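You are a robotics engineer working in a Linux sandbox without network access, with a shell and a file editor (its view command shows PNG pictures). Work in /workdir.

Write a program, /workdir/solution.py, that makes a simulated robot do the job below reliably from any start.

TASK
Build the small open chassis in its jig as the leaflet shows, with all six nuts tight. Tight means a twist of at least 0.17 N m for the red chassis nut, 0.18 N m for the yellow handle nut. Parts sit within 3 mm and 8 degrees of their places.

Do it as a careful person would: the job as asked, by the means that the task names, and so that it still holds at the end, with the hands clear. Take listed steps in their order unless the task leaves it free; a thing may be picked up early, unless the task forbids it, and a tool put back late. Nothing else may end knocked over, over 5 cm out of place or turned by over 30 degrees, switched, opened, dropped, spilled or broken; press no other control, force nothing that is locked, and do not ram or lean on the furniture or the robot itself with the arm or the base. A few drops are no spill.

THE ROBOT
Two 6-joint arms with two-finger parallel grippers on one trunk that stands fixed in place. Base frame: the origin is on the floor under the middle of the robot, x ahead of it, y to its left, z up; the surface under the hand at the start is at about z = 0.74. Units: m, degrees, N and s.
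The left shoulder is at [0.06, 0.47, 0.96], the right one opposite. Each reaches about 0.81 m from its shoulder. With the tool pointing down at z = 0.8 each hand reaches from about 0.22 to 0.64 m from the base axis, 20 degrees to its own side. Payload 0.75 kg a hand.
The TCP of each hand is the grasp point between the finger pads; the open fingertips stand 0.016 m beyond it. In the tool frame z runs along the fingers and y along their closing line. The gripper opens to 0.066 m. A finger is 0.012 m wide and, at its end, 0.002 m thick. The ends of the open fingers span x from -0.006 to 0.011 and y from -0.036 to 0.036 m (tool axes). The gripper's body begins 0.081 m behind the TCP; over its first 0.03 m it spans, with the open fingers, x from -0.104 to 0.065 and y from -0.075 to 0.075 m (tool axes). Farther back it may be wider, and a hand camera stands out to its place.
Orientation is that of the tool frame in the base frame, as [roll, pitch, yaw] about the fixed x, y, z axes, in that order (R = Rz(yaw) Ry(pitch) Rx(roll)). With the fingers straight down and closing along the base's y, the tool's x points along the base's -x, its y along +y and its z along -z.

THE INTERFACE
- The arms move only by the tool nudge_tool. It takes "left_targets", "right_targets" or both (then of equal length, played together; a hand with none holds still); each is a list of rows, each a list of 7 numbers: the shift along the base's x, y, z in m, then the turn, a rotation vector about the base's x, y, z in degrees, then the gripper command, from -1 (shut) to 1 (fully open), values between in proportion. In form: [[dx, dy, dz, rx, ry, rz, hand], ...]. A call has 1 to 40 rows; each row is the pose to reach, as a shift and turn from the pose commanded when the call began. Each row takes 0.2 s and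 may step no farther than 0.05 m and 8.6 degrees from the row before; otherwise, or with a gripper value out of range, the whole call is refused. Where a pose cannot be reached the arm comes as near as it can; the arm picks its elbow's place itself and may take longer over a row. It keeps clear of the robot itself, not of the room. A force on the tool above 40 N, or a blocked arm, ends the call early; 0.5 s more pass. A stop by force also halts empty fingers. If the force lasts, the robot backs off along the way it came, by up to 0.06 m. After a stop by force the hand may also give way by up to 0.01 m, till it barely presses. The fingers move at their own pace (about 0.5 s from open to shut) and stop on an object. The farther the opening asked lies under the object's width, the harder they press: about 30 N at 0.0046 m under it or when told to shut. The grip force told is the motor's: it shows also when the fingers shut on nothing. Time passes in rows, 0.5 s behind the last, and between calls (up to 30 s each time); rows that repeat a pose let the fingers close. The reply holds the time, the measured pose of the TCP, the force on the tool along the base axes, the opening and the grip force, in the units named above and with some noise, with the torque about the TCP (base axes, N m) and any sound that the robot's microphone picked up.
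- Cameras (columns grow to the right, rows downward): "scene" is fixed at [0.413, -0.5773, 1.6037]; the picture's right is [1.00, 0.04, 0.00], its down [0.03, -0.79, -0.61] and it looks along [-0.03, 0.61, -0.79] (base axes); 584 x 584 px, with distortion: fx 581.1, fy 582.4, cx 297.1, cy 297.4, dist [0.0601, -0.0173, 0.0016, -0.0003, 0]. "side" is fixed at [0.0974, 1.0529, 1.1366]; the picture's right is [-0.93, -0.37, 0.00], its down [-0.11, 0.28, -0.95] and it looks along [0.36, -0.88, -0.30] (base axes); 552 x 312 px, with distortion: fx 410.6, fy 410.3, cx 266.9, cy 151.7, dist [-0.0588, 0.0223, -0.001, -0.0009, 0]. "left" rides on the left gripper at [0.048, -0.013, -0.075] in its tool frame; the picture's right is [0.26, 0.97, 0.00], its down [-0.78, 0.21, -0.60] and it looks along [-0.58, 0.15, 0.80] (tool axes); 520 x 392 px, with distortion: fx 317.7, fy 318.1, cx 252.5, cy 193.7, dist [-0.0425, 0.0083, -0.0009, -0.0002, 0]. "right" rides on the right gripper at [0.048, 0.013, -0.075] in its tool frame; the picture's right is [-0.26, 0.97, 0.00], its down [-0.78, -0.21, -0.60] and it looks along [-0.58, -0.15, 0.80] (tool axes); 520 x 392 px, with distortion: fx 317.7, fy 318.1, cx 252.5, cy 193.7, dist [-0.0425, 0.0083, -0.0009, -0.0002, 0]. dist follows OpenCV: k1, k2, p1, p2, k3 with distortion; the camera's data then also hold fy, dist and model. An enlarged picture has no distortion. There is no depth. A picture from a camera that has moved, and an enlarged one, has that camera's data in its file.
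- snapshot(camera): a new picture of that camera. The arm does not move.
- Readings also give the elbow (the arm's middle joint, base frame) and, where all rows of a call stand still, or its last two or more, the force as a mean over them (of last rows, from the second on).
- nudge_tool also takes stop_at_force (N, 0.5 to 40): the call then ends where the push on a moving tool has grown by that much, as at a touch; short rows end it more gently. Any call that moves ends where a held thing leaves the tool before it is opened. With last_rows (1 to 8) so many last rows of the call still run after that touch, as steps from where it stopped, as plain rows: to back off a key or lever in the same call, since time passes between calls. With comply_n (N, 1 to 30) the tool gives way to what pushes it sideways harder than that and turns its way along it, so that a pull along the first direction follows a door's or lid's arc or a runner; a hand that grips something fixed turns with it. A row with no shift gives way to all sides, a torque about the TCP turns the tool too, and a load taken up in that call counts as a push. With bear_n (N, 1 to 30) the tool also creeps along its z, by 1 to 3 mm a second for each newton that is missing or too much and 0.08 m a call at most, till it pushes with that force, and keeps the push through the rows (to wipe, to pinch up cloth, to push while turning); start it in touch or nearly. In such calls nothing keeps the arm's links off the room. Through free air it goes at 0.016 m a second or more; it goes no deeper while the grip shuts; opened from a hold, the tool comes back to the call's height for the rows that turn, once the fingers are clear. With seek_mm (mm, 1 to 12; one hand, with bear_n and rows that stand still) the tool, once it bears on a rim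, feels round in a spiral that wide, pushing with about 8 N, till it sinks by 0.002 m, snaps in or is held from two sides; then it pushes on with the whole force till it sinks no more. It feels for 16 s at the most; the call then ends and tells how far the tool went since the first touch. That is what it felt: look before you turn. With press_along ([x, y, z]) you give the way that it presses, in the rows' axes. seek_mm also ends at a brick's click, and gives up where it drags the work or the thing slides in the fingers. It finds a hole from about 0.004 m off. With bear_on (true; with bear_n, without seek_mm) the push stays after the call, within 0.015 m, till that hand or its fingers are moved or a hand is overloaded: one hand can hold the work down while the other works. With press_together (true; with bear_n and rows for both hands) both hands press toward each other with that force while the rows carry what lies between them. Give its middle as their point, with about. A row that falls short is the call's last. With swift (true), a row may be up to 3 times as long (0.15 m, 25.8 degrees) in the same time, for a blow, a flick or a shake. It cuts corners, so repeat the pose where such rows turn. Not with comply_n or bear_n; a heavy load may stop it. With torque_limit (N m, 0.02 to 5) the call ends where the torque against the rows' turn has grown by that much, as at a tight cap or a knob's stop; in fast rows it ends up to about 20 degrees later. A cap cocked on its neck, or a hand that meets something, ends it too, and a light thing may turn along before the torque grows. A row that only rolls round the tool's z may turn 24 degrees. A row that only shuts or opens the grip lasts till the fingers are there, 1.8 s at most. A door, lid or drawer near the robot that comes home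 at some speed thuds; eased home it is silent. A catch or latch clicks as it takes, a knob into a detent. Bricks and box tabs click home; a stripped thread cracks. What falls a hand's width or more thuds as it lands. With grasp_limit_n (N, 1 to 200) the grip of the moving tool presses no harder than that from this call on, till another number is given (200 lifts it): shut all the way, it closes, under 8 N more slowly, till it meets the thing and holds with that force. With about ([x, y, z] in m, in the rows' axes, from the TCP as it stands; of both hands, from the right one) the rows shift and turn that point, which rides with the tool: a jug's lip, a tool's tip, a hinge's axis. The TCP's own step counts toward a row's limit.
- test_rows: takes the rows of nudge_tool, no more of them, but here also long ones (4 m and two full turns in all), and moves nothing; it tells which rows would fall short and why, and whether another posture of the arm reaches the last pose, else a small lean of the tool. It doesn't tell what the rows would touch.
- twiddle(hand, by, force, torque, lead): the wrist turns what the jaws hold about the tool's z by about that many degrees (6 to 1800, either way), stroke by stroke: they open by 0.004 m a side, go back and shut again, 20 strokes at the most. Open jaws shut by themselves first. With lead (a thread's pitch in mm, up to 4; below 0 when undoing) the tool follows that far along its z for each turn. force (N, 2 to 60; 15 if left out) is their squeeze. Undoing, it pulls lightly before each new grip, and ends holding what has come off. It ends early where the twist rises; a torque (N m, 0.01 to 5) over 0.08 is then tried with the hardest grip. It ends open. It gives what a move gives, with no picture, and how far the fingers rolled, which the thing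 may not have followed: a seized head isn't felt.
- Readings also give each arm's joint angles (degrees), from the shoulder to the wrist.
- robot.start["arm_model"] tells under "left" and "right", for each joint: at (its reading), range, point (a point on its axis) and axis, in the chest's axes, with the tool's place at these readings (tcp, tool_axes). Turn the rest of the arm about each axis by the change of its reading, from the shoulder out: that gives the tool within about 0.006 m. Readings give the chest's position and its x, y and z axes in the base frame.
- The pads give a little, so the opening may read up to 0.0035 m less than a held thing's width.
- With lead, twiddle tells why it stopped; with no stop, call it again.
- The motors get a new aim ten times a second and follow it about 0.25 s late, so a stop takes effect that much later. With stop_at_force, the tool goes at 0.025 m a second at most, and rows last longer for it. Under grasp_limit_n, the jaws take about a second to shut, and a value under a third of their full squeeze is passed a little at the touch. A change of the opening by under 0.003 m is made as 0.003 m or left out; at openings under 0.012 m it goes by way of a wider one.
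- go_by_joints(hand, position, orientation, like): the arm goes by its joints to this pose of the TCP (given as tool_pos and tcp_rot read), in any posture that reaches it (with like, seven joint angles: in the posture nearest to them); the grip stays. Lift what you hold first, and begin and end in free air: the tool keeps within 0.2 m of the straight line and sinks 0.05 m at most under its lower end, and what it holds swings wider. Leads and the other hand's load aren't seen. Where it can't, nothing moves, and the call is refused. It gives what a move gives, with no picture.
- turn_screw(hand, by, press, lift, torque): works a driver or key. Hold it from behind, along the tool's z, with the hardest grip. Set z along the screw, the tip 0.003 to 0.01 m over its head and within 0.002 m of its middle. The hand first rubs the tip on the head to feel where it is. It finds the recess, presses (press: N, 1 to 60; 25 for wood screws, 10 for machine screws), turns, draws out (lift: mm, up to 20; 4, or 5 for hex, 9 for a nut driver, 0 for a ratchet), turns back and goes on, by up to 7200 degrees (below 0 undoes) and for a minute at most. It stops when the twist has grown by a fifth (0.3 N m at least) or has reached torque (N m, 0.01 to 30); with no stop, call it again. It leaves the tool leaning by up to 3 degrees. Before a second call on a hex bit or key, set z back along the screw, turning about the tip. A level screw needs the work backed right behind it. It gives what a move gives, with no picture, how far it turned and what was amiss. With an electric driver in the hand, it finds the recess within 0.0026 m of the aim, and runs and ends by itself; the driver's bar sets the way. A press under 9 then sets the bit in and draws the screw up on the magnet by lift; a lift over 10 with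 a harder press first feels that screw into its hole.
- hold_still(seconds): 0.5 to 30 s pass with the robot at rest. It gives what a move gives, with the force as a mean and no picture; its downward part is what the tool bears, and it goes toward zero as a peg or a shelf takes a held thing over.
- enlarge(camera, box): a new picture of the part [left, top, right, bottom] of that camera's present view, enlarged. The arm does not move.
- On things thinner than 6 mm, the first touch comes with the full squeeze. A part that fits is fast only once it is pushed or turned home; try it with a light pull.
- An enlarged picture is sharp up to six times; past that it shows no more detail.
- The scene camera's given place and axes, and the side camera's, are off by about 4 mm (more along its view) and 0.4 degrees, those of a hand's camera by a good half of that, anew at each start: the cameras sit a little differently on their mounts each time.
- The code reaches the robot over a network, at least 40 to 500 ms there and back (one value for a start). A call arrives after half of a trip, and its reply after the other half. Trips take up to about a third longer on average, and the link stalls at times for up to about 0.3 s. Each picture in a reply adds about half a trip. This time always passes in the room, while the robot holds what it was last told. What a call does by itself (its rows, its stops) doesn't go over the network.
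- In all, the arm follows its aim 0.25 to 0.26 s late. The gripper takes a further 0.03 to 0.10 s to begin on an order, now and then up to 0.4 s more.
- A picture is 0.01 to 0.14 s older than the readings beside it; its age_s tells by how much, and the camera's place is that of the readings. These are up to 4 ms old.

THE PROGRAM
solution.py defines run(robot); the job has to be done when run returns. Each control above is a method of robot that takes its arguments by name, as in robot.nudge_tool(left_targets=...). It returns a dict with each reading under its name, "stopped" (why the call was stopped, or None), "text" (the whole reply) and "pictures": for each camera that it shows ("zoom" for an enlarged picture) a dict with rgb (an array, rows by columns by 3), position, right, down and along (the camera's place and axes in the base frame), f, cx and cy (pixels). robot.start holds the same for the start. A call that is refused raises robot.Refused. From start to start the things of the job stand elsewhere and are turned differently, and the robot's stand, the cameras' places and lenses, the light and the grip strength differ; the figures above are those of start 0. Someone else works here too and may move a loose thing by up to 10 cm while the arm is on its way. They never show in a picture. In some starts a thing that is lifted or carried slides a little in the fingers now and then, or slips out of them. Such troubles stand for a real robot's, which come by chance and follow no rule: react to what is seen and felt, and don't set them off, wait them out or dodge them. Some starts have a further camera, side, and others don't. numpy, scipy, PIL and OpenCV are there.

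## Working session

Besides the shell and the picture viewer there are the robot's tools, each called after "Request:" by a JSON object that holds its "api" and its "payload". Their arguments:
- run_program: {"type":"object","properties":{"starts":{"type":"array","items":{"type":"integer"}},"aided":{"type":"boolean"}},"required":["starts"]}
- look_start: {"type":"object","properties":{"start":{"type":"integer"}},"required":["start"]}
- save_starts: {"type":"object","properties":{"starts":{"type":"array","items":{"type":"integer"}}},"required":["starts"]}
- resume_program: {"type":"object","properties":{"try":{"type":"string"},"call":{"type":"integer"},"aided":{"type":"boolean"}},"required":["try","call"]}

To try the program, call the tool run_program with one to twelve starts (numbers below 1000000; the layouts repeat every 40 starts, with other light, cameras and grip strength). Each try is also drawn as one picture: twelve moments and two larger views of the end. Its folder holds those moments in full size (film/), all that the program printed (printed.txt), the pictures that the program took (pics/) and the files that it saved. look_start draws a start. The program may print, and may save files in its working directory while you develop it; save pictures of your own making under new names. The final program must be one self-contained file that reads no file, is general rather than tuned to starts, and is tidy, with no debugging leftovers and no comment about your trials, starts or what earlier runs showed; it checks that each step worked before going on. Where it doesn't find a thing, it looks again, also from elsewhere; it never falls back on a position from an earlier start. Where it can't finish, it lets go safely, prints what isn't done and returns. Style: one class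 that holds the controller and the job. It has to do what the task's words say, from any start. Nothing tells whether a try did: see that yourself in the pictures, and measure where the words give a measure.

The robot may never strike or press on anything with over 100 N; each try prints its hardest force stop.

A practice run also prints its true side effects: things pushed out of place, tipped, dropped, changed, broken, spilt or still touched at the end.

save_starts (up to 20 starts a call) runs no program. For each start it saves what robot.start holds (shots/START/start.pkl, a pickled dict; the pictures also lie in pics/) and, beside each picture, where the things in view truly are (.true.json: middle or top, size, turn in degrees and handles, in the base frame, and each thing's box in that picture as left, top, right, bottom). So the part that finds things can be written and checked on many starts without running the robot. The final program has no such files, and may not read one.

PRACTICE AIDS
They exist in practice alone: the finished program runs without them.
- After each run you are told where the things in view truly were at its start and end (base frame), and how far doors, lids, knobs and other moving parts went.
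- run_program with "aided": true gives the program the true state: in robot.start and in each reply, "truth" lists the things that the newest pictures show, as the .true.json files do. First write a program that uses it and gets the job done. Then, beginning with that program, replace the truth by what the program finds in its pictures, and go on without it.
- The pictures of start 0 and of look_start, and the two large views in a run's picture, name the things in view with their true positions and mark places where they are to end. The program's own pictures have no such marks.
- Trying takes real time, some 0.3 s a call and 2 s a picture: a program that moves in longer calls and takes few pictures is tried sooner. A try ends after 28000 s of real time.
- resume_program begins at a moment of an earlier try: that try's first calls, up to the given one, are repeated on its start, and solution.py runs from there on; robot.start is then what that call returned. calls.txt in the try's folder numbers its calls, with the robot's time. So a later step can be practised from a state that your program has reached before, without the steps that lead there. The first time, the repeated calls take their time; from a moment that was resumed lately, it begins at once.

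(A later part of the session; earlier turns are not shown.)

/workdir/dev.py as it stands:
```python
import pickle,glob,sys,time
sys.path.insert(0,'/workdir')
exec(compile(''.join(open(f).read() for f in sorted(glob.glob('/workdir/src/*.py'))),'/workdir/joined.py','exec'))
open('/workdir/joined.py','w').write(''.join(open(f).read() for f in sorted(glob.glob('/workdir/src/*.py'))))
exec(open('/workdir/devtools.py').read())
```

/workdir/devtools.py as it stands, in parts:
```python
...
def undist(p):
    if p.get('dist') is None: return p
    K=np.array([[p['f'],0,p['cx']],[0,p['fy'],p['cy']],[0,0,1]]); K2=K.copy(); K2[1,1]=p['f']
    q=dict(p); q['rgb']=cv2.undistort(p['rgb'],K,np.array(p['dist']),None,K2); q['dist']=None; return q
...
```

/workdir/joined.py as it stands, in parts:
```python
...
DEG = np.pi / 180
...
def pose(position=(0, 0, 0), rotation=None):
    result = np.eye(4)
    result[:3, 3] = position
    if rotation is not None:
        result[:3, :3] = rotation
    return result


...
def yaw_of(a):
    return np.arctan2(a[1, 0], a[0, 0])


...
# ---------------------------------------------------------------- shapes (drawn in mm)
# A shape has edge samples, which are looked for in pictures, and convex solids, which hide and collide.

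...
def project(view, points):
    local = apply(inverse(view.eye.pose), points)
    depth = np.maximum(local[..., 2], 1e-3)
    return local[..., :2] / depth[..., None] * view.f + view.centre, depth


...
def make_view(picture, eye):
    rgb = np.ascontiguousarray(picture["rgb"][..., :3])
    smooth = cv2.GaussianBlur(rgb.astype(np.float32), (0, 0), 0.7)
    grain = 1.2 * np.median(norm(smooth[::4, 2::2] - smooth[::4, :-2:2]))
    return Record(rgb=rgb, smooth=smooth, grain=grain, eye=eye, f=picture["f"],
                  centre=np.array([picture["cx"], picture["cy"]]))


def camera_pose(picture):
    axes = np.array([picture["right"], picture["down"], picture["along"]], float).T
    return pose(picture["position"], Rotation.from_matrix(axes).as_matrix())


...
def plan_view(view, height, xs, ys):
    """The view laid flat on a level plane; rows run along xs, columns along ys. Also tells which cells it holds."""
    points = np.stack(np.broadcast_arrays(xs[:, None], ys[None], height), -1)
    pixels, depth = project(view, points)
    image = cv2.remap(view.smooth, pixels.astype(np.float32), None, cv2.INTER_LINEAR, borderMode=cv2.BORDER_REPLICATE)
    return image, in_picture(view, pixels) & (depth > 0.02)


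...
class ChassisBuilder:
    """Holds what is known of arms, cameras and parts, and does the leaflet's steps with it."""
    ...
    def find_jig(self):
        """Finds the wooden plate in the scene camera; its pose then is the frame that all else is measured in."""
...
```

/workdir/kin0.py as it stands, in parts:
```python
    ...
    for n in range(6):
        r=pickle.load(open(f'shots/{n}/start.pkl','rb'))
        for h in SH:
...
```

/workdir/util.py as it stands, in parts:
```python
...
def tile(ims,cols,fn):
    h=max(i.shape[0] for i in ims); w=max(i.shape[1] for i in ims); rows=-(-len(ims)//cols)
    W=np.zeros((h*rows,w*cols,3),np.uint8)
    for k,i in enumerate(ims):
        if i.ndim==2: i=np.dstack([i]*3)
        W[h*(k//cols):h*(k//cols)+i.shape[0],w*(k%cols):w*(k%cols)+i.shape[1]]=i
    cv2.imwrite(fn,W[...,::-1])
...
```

View /workdir/pics/m1.png

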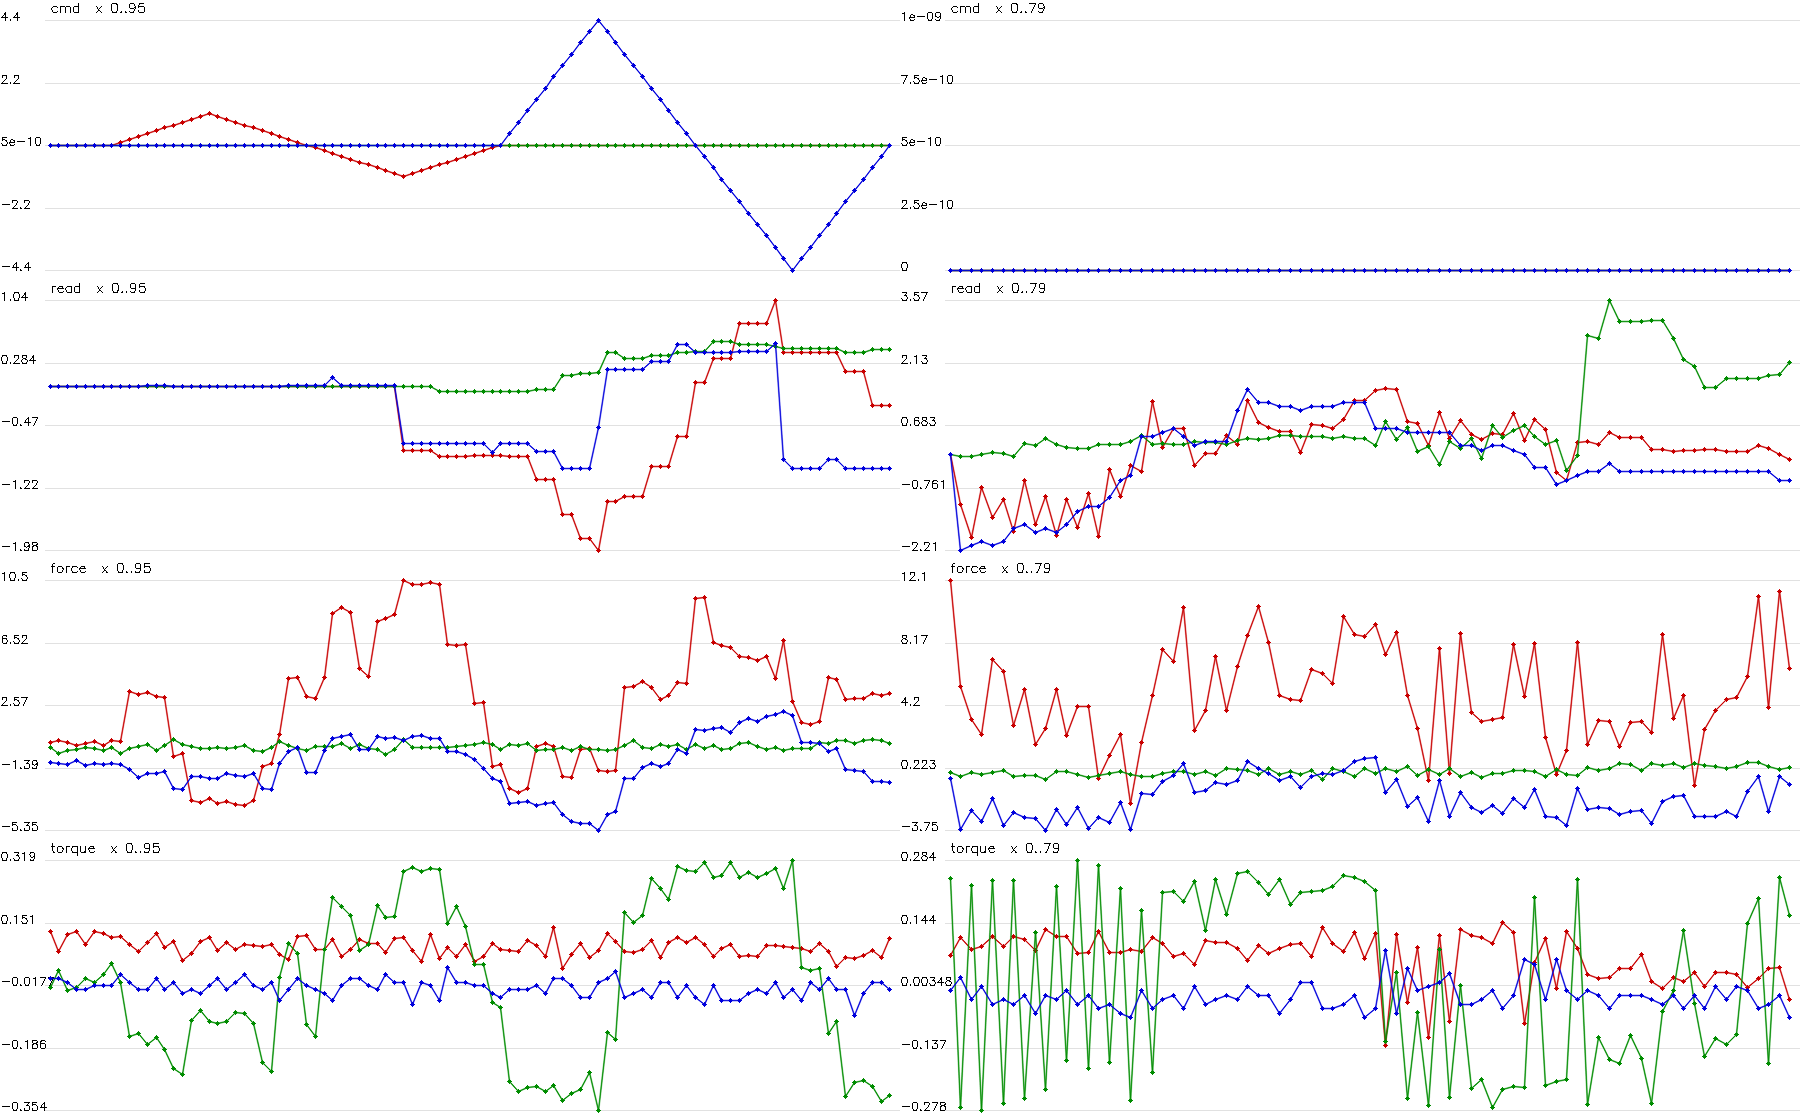

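```bash
cd /workdir && cat > v1.py <<'E'
from dev import *
ims=[]
for n in range(20):
    r=pickle.load(open(f'shots/{n}/start.pkl','rb')); p=undist(r['pictures']['scene']); v=make_view(p,Record(pose=camera_pose(p)))
    ims.append(cv2.resize(p['rgb'],(390,390),interpolation=cv2.INTER_AREA)); cv2.putText(ims[-1],str(n),(5,25),0,0.9,(255,0,0),2)
tile(ims,5,'pics/m1.png')
E
python3 v1.py
```

```text
(no output)
```

View /workdir/pics/m1.png

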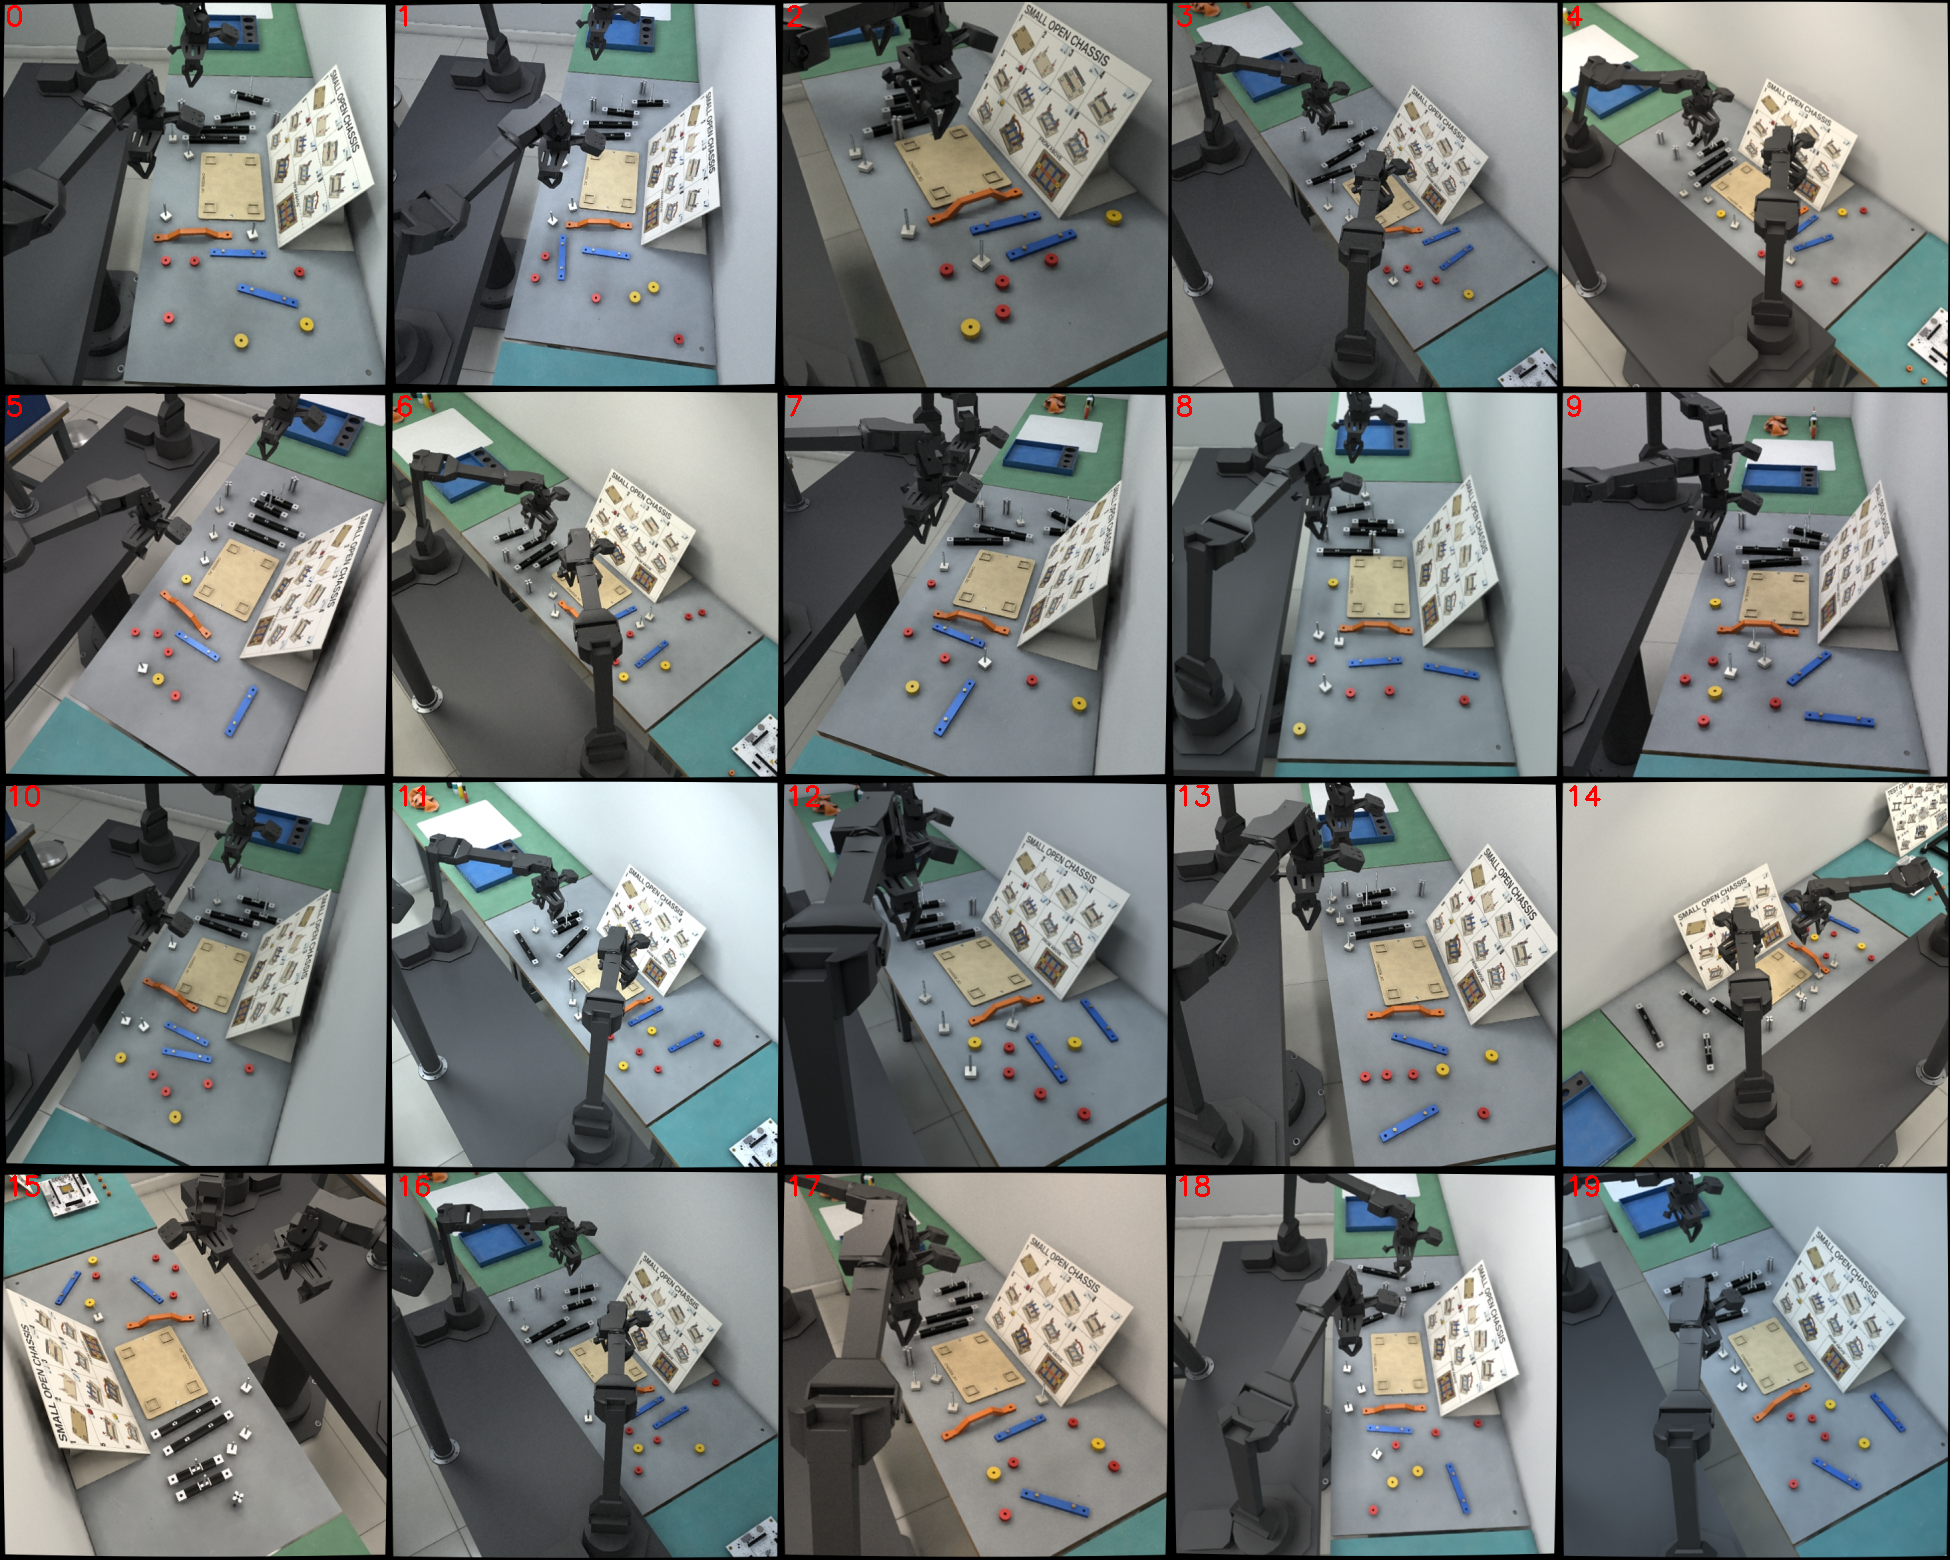

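```bash
cd /workdir && cat > v2.py <<'E'
from dev import *
from scipy.optimize import least_squares
V={};JP={}
for n in range(20):
    r=pickle.load(open(f'shots/{n}/start.pkl','rb')); p=undist(r['pictures']['scene']); v=make_view(p,Record(pose=camera_pose(p)))
    s=ChassisBuilder(Record(start=r)); s.look=lambda *a,**k:v; s.find_jig(); V[n]=v; JP[n]=s.jig.pose
    print(n,s.jig.pose[:2,3]*1e3,round(yaw_of(s.jig.pose)/DEG,1),round(s.jig.match,2))
pickle.dump(JP,open('jigs.pkl','wb'))
obs=[(0,-1,0,278,247),(0,-1,1,374,182),(0,1,1,336,66),(0,1,0,266,137),(2,-1,0,277,219),(2,-1,1,371,80),(2,1,0,188,120),(15,1,0,149,283),(15,1,1,58,277),(15,-1,1,7,118),(15,-1,0,97,151),(13,-1,0,302,245),(13,1,1,318,64),(13,1,0,258,160),(5,-1,0,240,268),(5,-1,1,320,267),(5,1,1,372,119),(12,-1,0,283,219),(12,-1,1,352,113),(12,1,1,247,52),(12,1,0,202,145)]
f=lambda x:np.concatenate([project(V[n],JP[n][:3,3]+[x[0]+t*x[1],x[2]+s*x[3],t*x[4]])[0]/1.4974-[u,v] for n,s,t,u,v in obs])
x=least_squares(f,[.11,.1,0,.2,.25]).x; print(x*1e3,f(x))
ims=[]
for n in range(20):
    im=V[n].rgb.copy(); P=project(V[n],[JP[n][:3,3]+[x[0]+t*x[1],x[2]+s*x[3],t*x[4]] for s,t in ((-1,0),(-1,1),(1,1),(1,0))])[0]
    cv2.polylines(im,[P.round().astype(np.int32)],True,(255,0,0),1); ims.append(cv2.resize(im,(330,330),interpolation=cv2.INTER_AREA))
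tile(ims,5,'pics/m1.png')
E
python3 v2.py
```

```text
0 [474.88 145.19] 0.3 0.72
1 [479.72 150.09] -0.1 0.65
2 [473.04  -3.15] 0.0 0.64
3 [478.25  49.53] -0.8 0.51
4 [424.56  30.82] 0.3 0.34
5 [476.94 157.  ] 0.4 0.65
6 [483.89 108.69] -0.5 0.48
7 [476.78 -50.86] 0.1 0.69
8 [427.96   9.77] -0.2 0.7
9 [486.41  48.37] -0.3 0.69
10 [432.73 100.04] -0.2 0.66
11 [479.27  49.97] 0.8 0.38
12 [527.86 104.95] -0.3 0.69
13 [533.49   0.6 ] -0.2 0.7
14 [431.62  60.72] -1.3 0.49
15 [531.47  -4.04] 0.4 0.7
16 [420.57 100.42] -0.5 0.43
17 [513.17 153.56] 0.2 0.7
18 [428.95  57.12] 0.0 0.68
19 [525.01  64.41] -0.3 0.56
[119.45 151.37 -15.01 212.11 261.6 ] [  0.55   8.83   2.65  11.29   2.6    2.49   1.5    2.12  -7.04  -7.18 -10.29  -4.89  -5.17 -10.51  -1.69  -2.79  -2.96  -5.19  -2.77  -3.59  -3.98   5.79   0.07   1.86   1.32   0.1   -0.83 -18.59
  -1.33  -2.06  -2.06  -9.71   3.91   2.37   2.2    6.33   4.12   5.2    2.77   1.92   1.49  -1.46]
```

View /workdir/pics/m1.png

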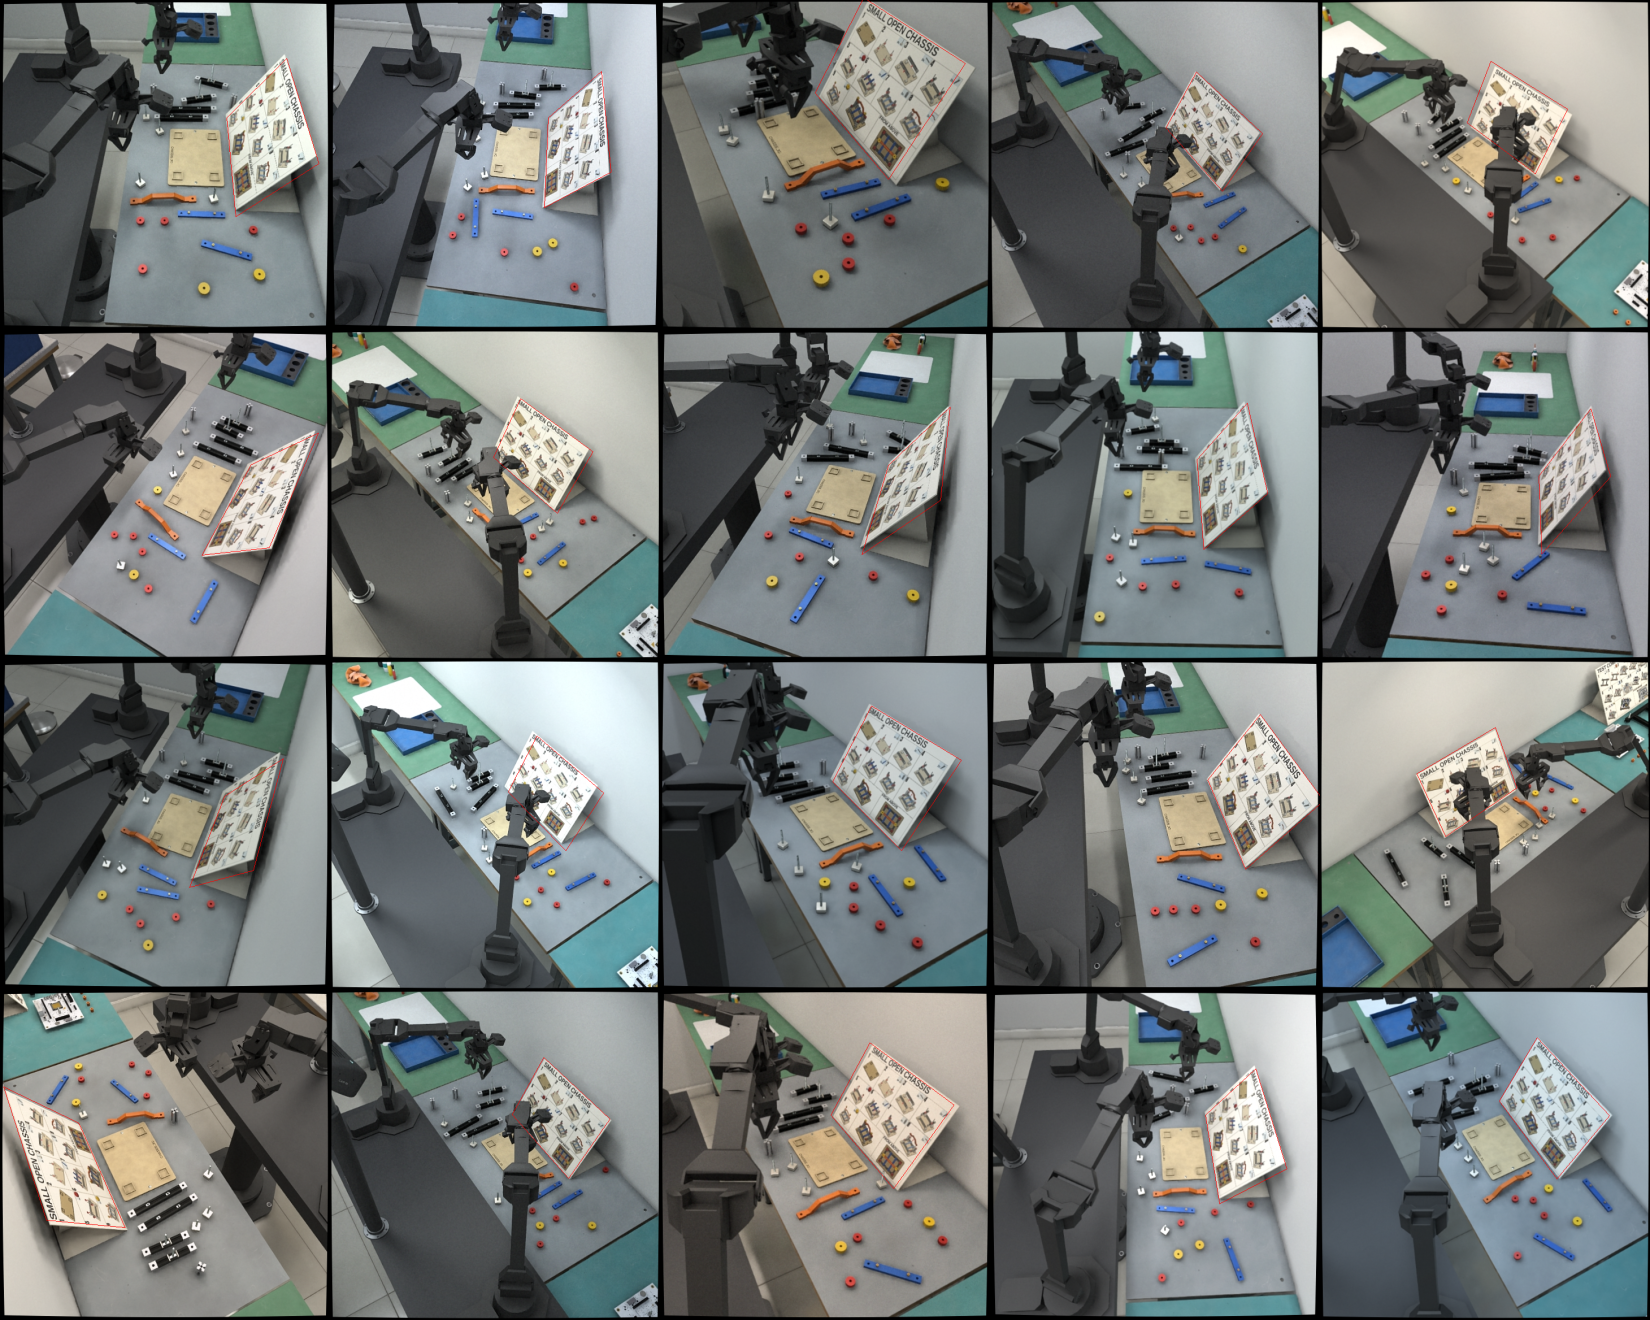

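```bash
cd /workdir && cat > v3.py <<'E'
from dev import *
JP=pickle.load(open('jigs.pkl','rb')); ims=[]; P={}
xs,ys=np.arange(0.4,-0.35,-0.002),np.arange(0.62,-0.62,-0.002)
for n in range(20):
    r=pickle.load(open(f'shots/{n}/start.pkl','rb')); p=undist(r['pictures']['scene']); v=make_view(p,Record(pose=camera_pose(p)))
    J=JP[n][:3,3]; im,ok=plan_view(v,0.74,xs+J[0],ys+J[1]); im=(im*ok[...,None]).astype(np.uint8)
    for x in (0.3,-0.25): im[int((0.4-x)/0.002),::4]=(255,0,0)
    for y in (0.5,-0.5): im[::4,int((0.62-y)/0.002)]=(255,0,0)
    ims.append(im)
    T={}
    for f in glob.glob(f'shots/{n}/pics/*.true.json'):
        for t in json.load(open(f))['things']: T[tuple(t['centre'])]=t
    for t in T.values(): P.setdefault(t['name'],[]).append([*(np.array(t['centre'][:2])-J[:2]),*t['centre'][:2]])
for k,v in P.items(): v=np.array(v)*1e3; print(k,len(v),v.min(0),v.max(0))
tile([ims[i] for i in (0,1,5,7,8,9,10,13,15,17,18,19)],3,'pics/m1.png')
E
python3 v3.py
```

```text
chassis foot 80 [-193.49 -392.    243.   -354.  ] [105.83 428.23 623.   438.  ]
long black rail 40 [-166.27  122.18  313.    107.  ] [121.38 441.28 553.   502.  ]
black cross rail 40 [-97.96 228.18 330.   240.  ] [156.22 398.47 651.   542.  ]
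silver upright 40 [-202.73  -79.96  230.    -84.  ] [223.96 470.96 711.   591.  ]
blue board carrier 40 [-113.72 -454.56  366.   -451.  ] [ 211.38 -180.69  732.    -72.  ]
orange carrying handle 20 [-143.89 -216.82  333.   -222.  ] [  -2.04 -105.69  509.      3.  ]
red chassis nut 60 [-201.47 -495.95  245.   -450.  ] [ 230.05  -71.14  659.   -107.  ]
```

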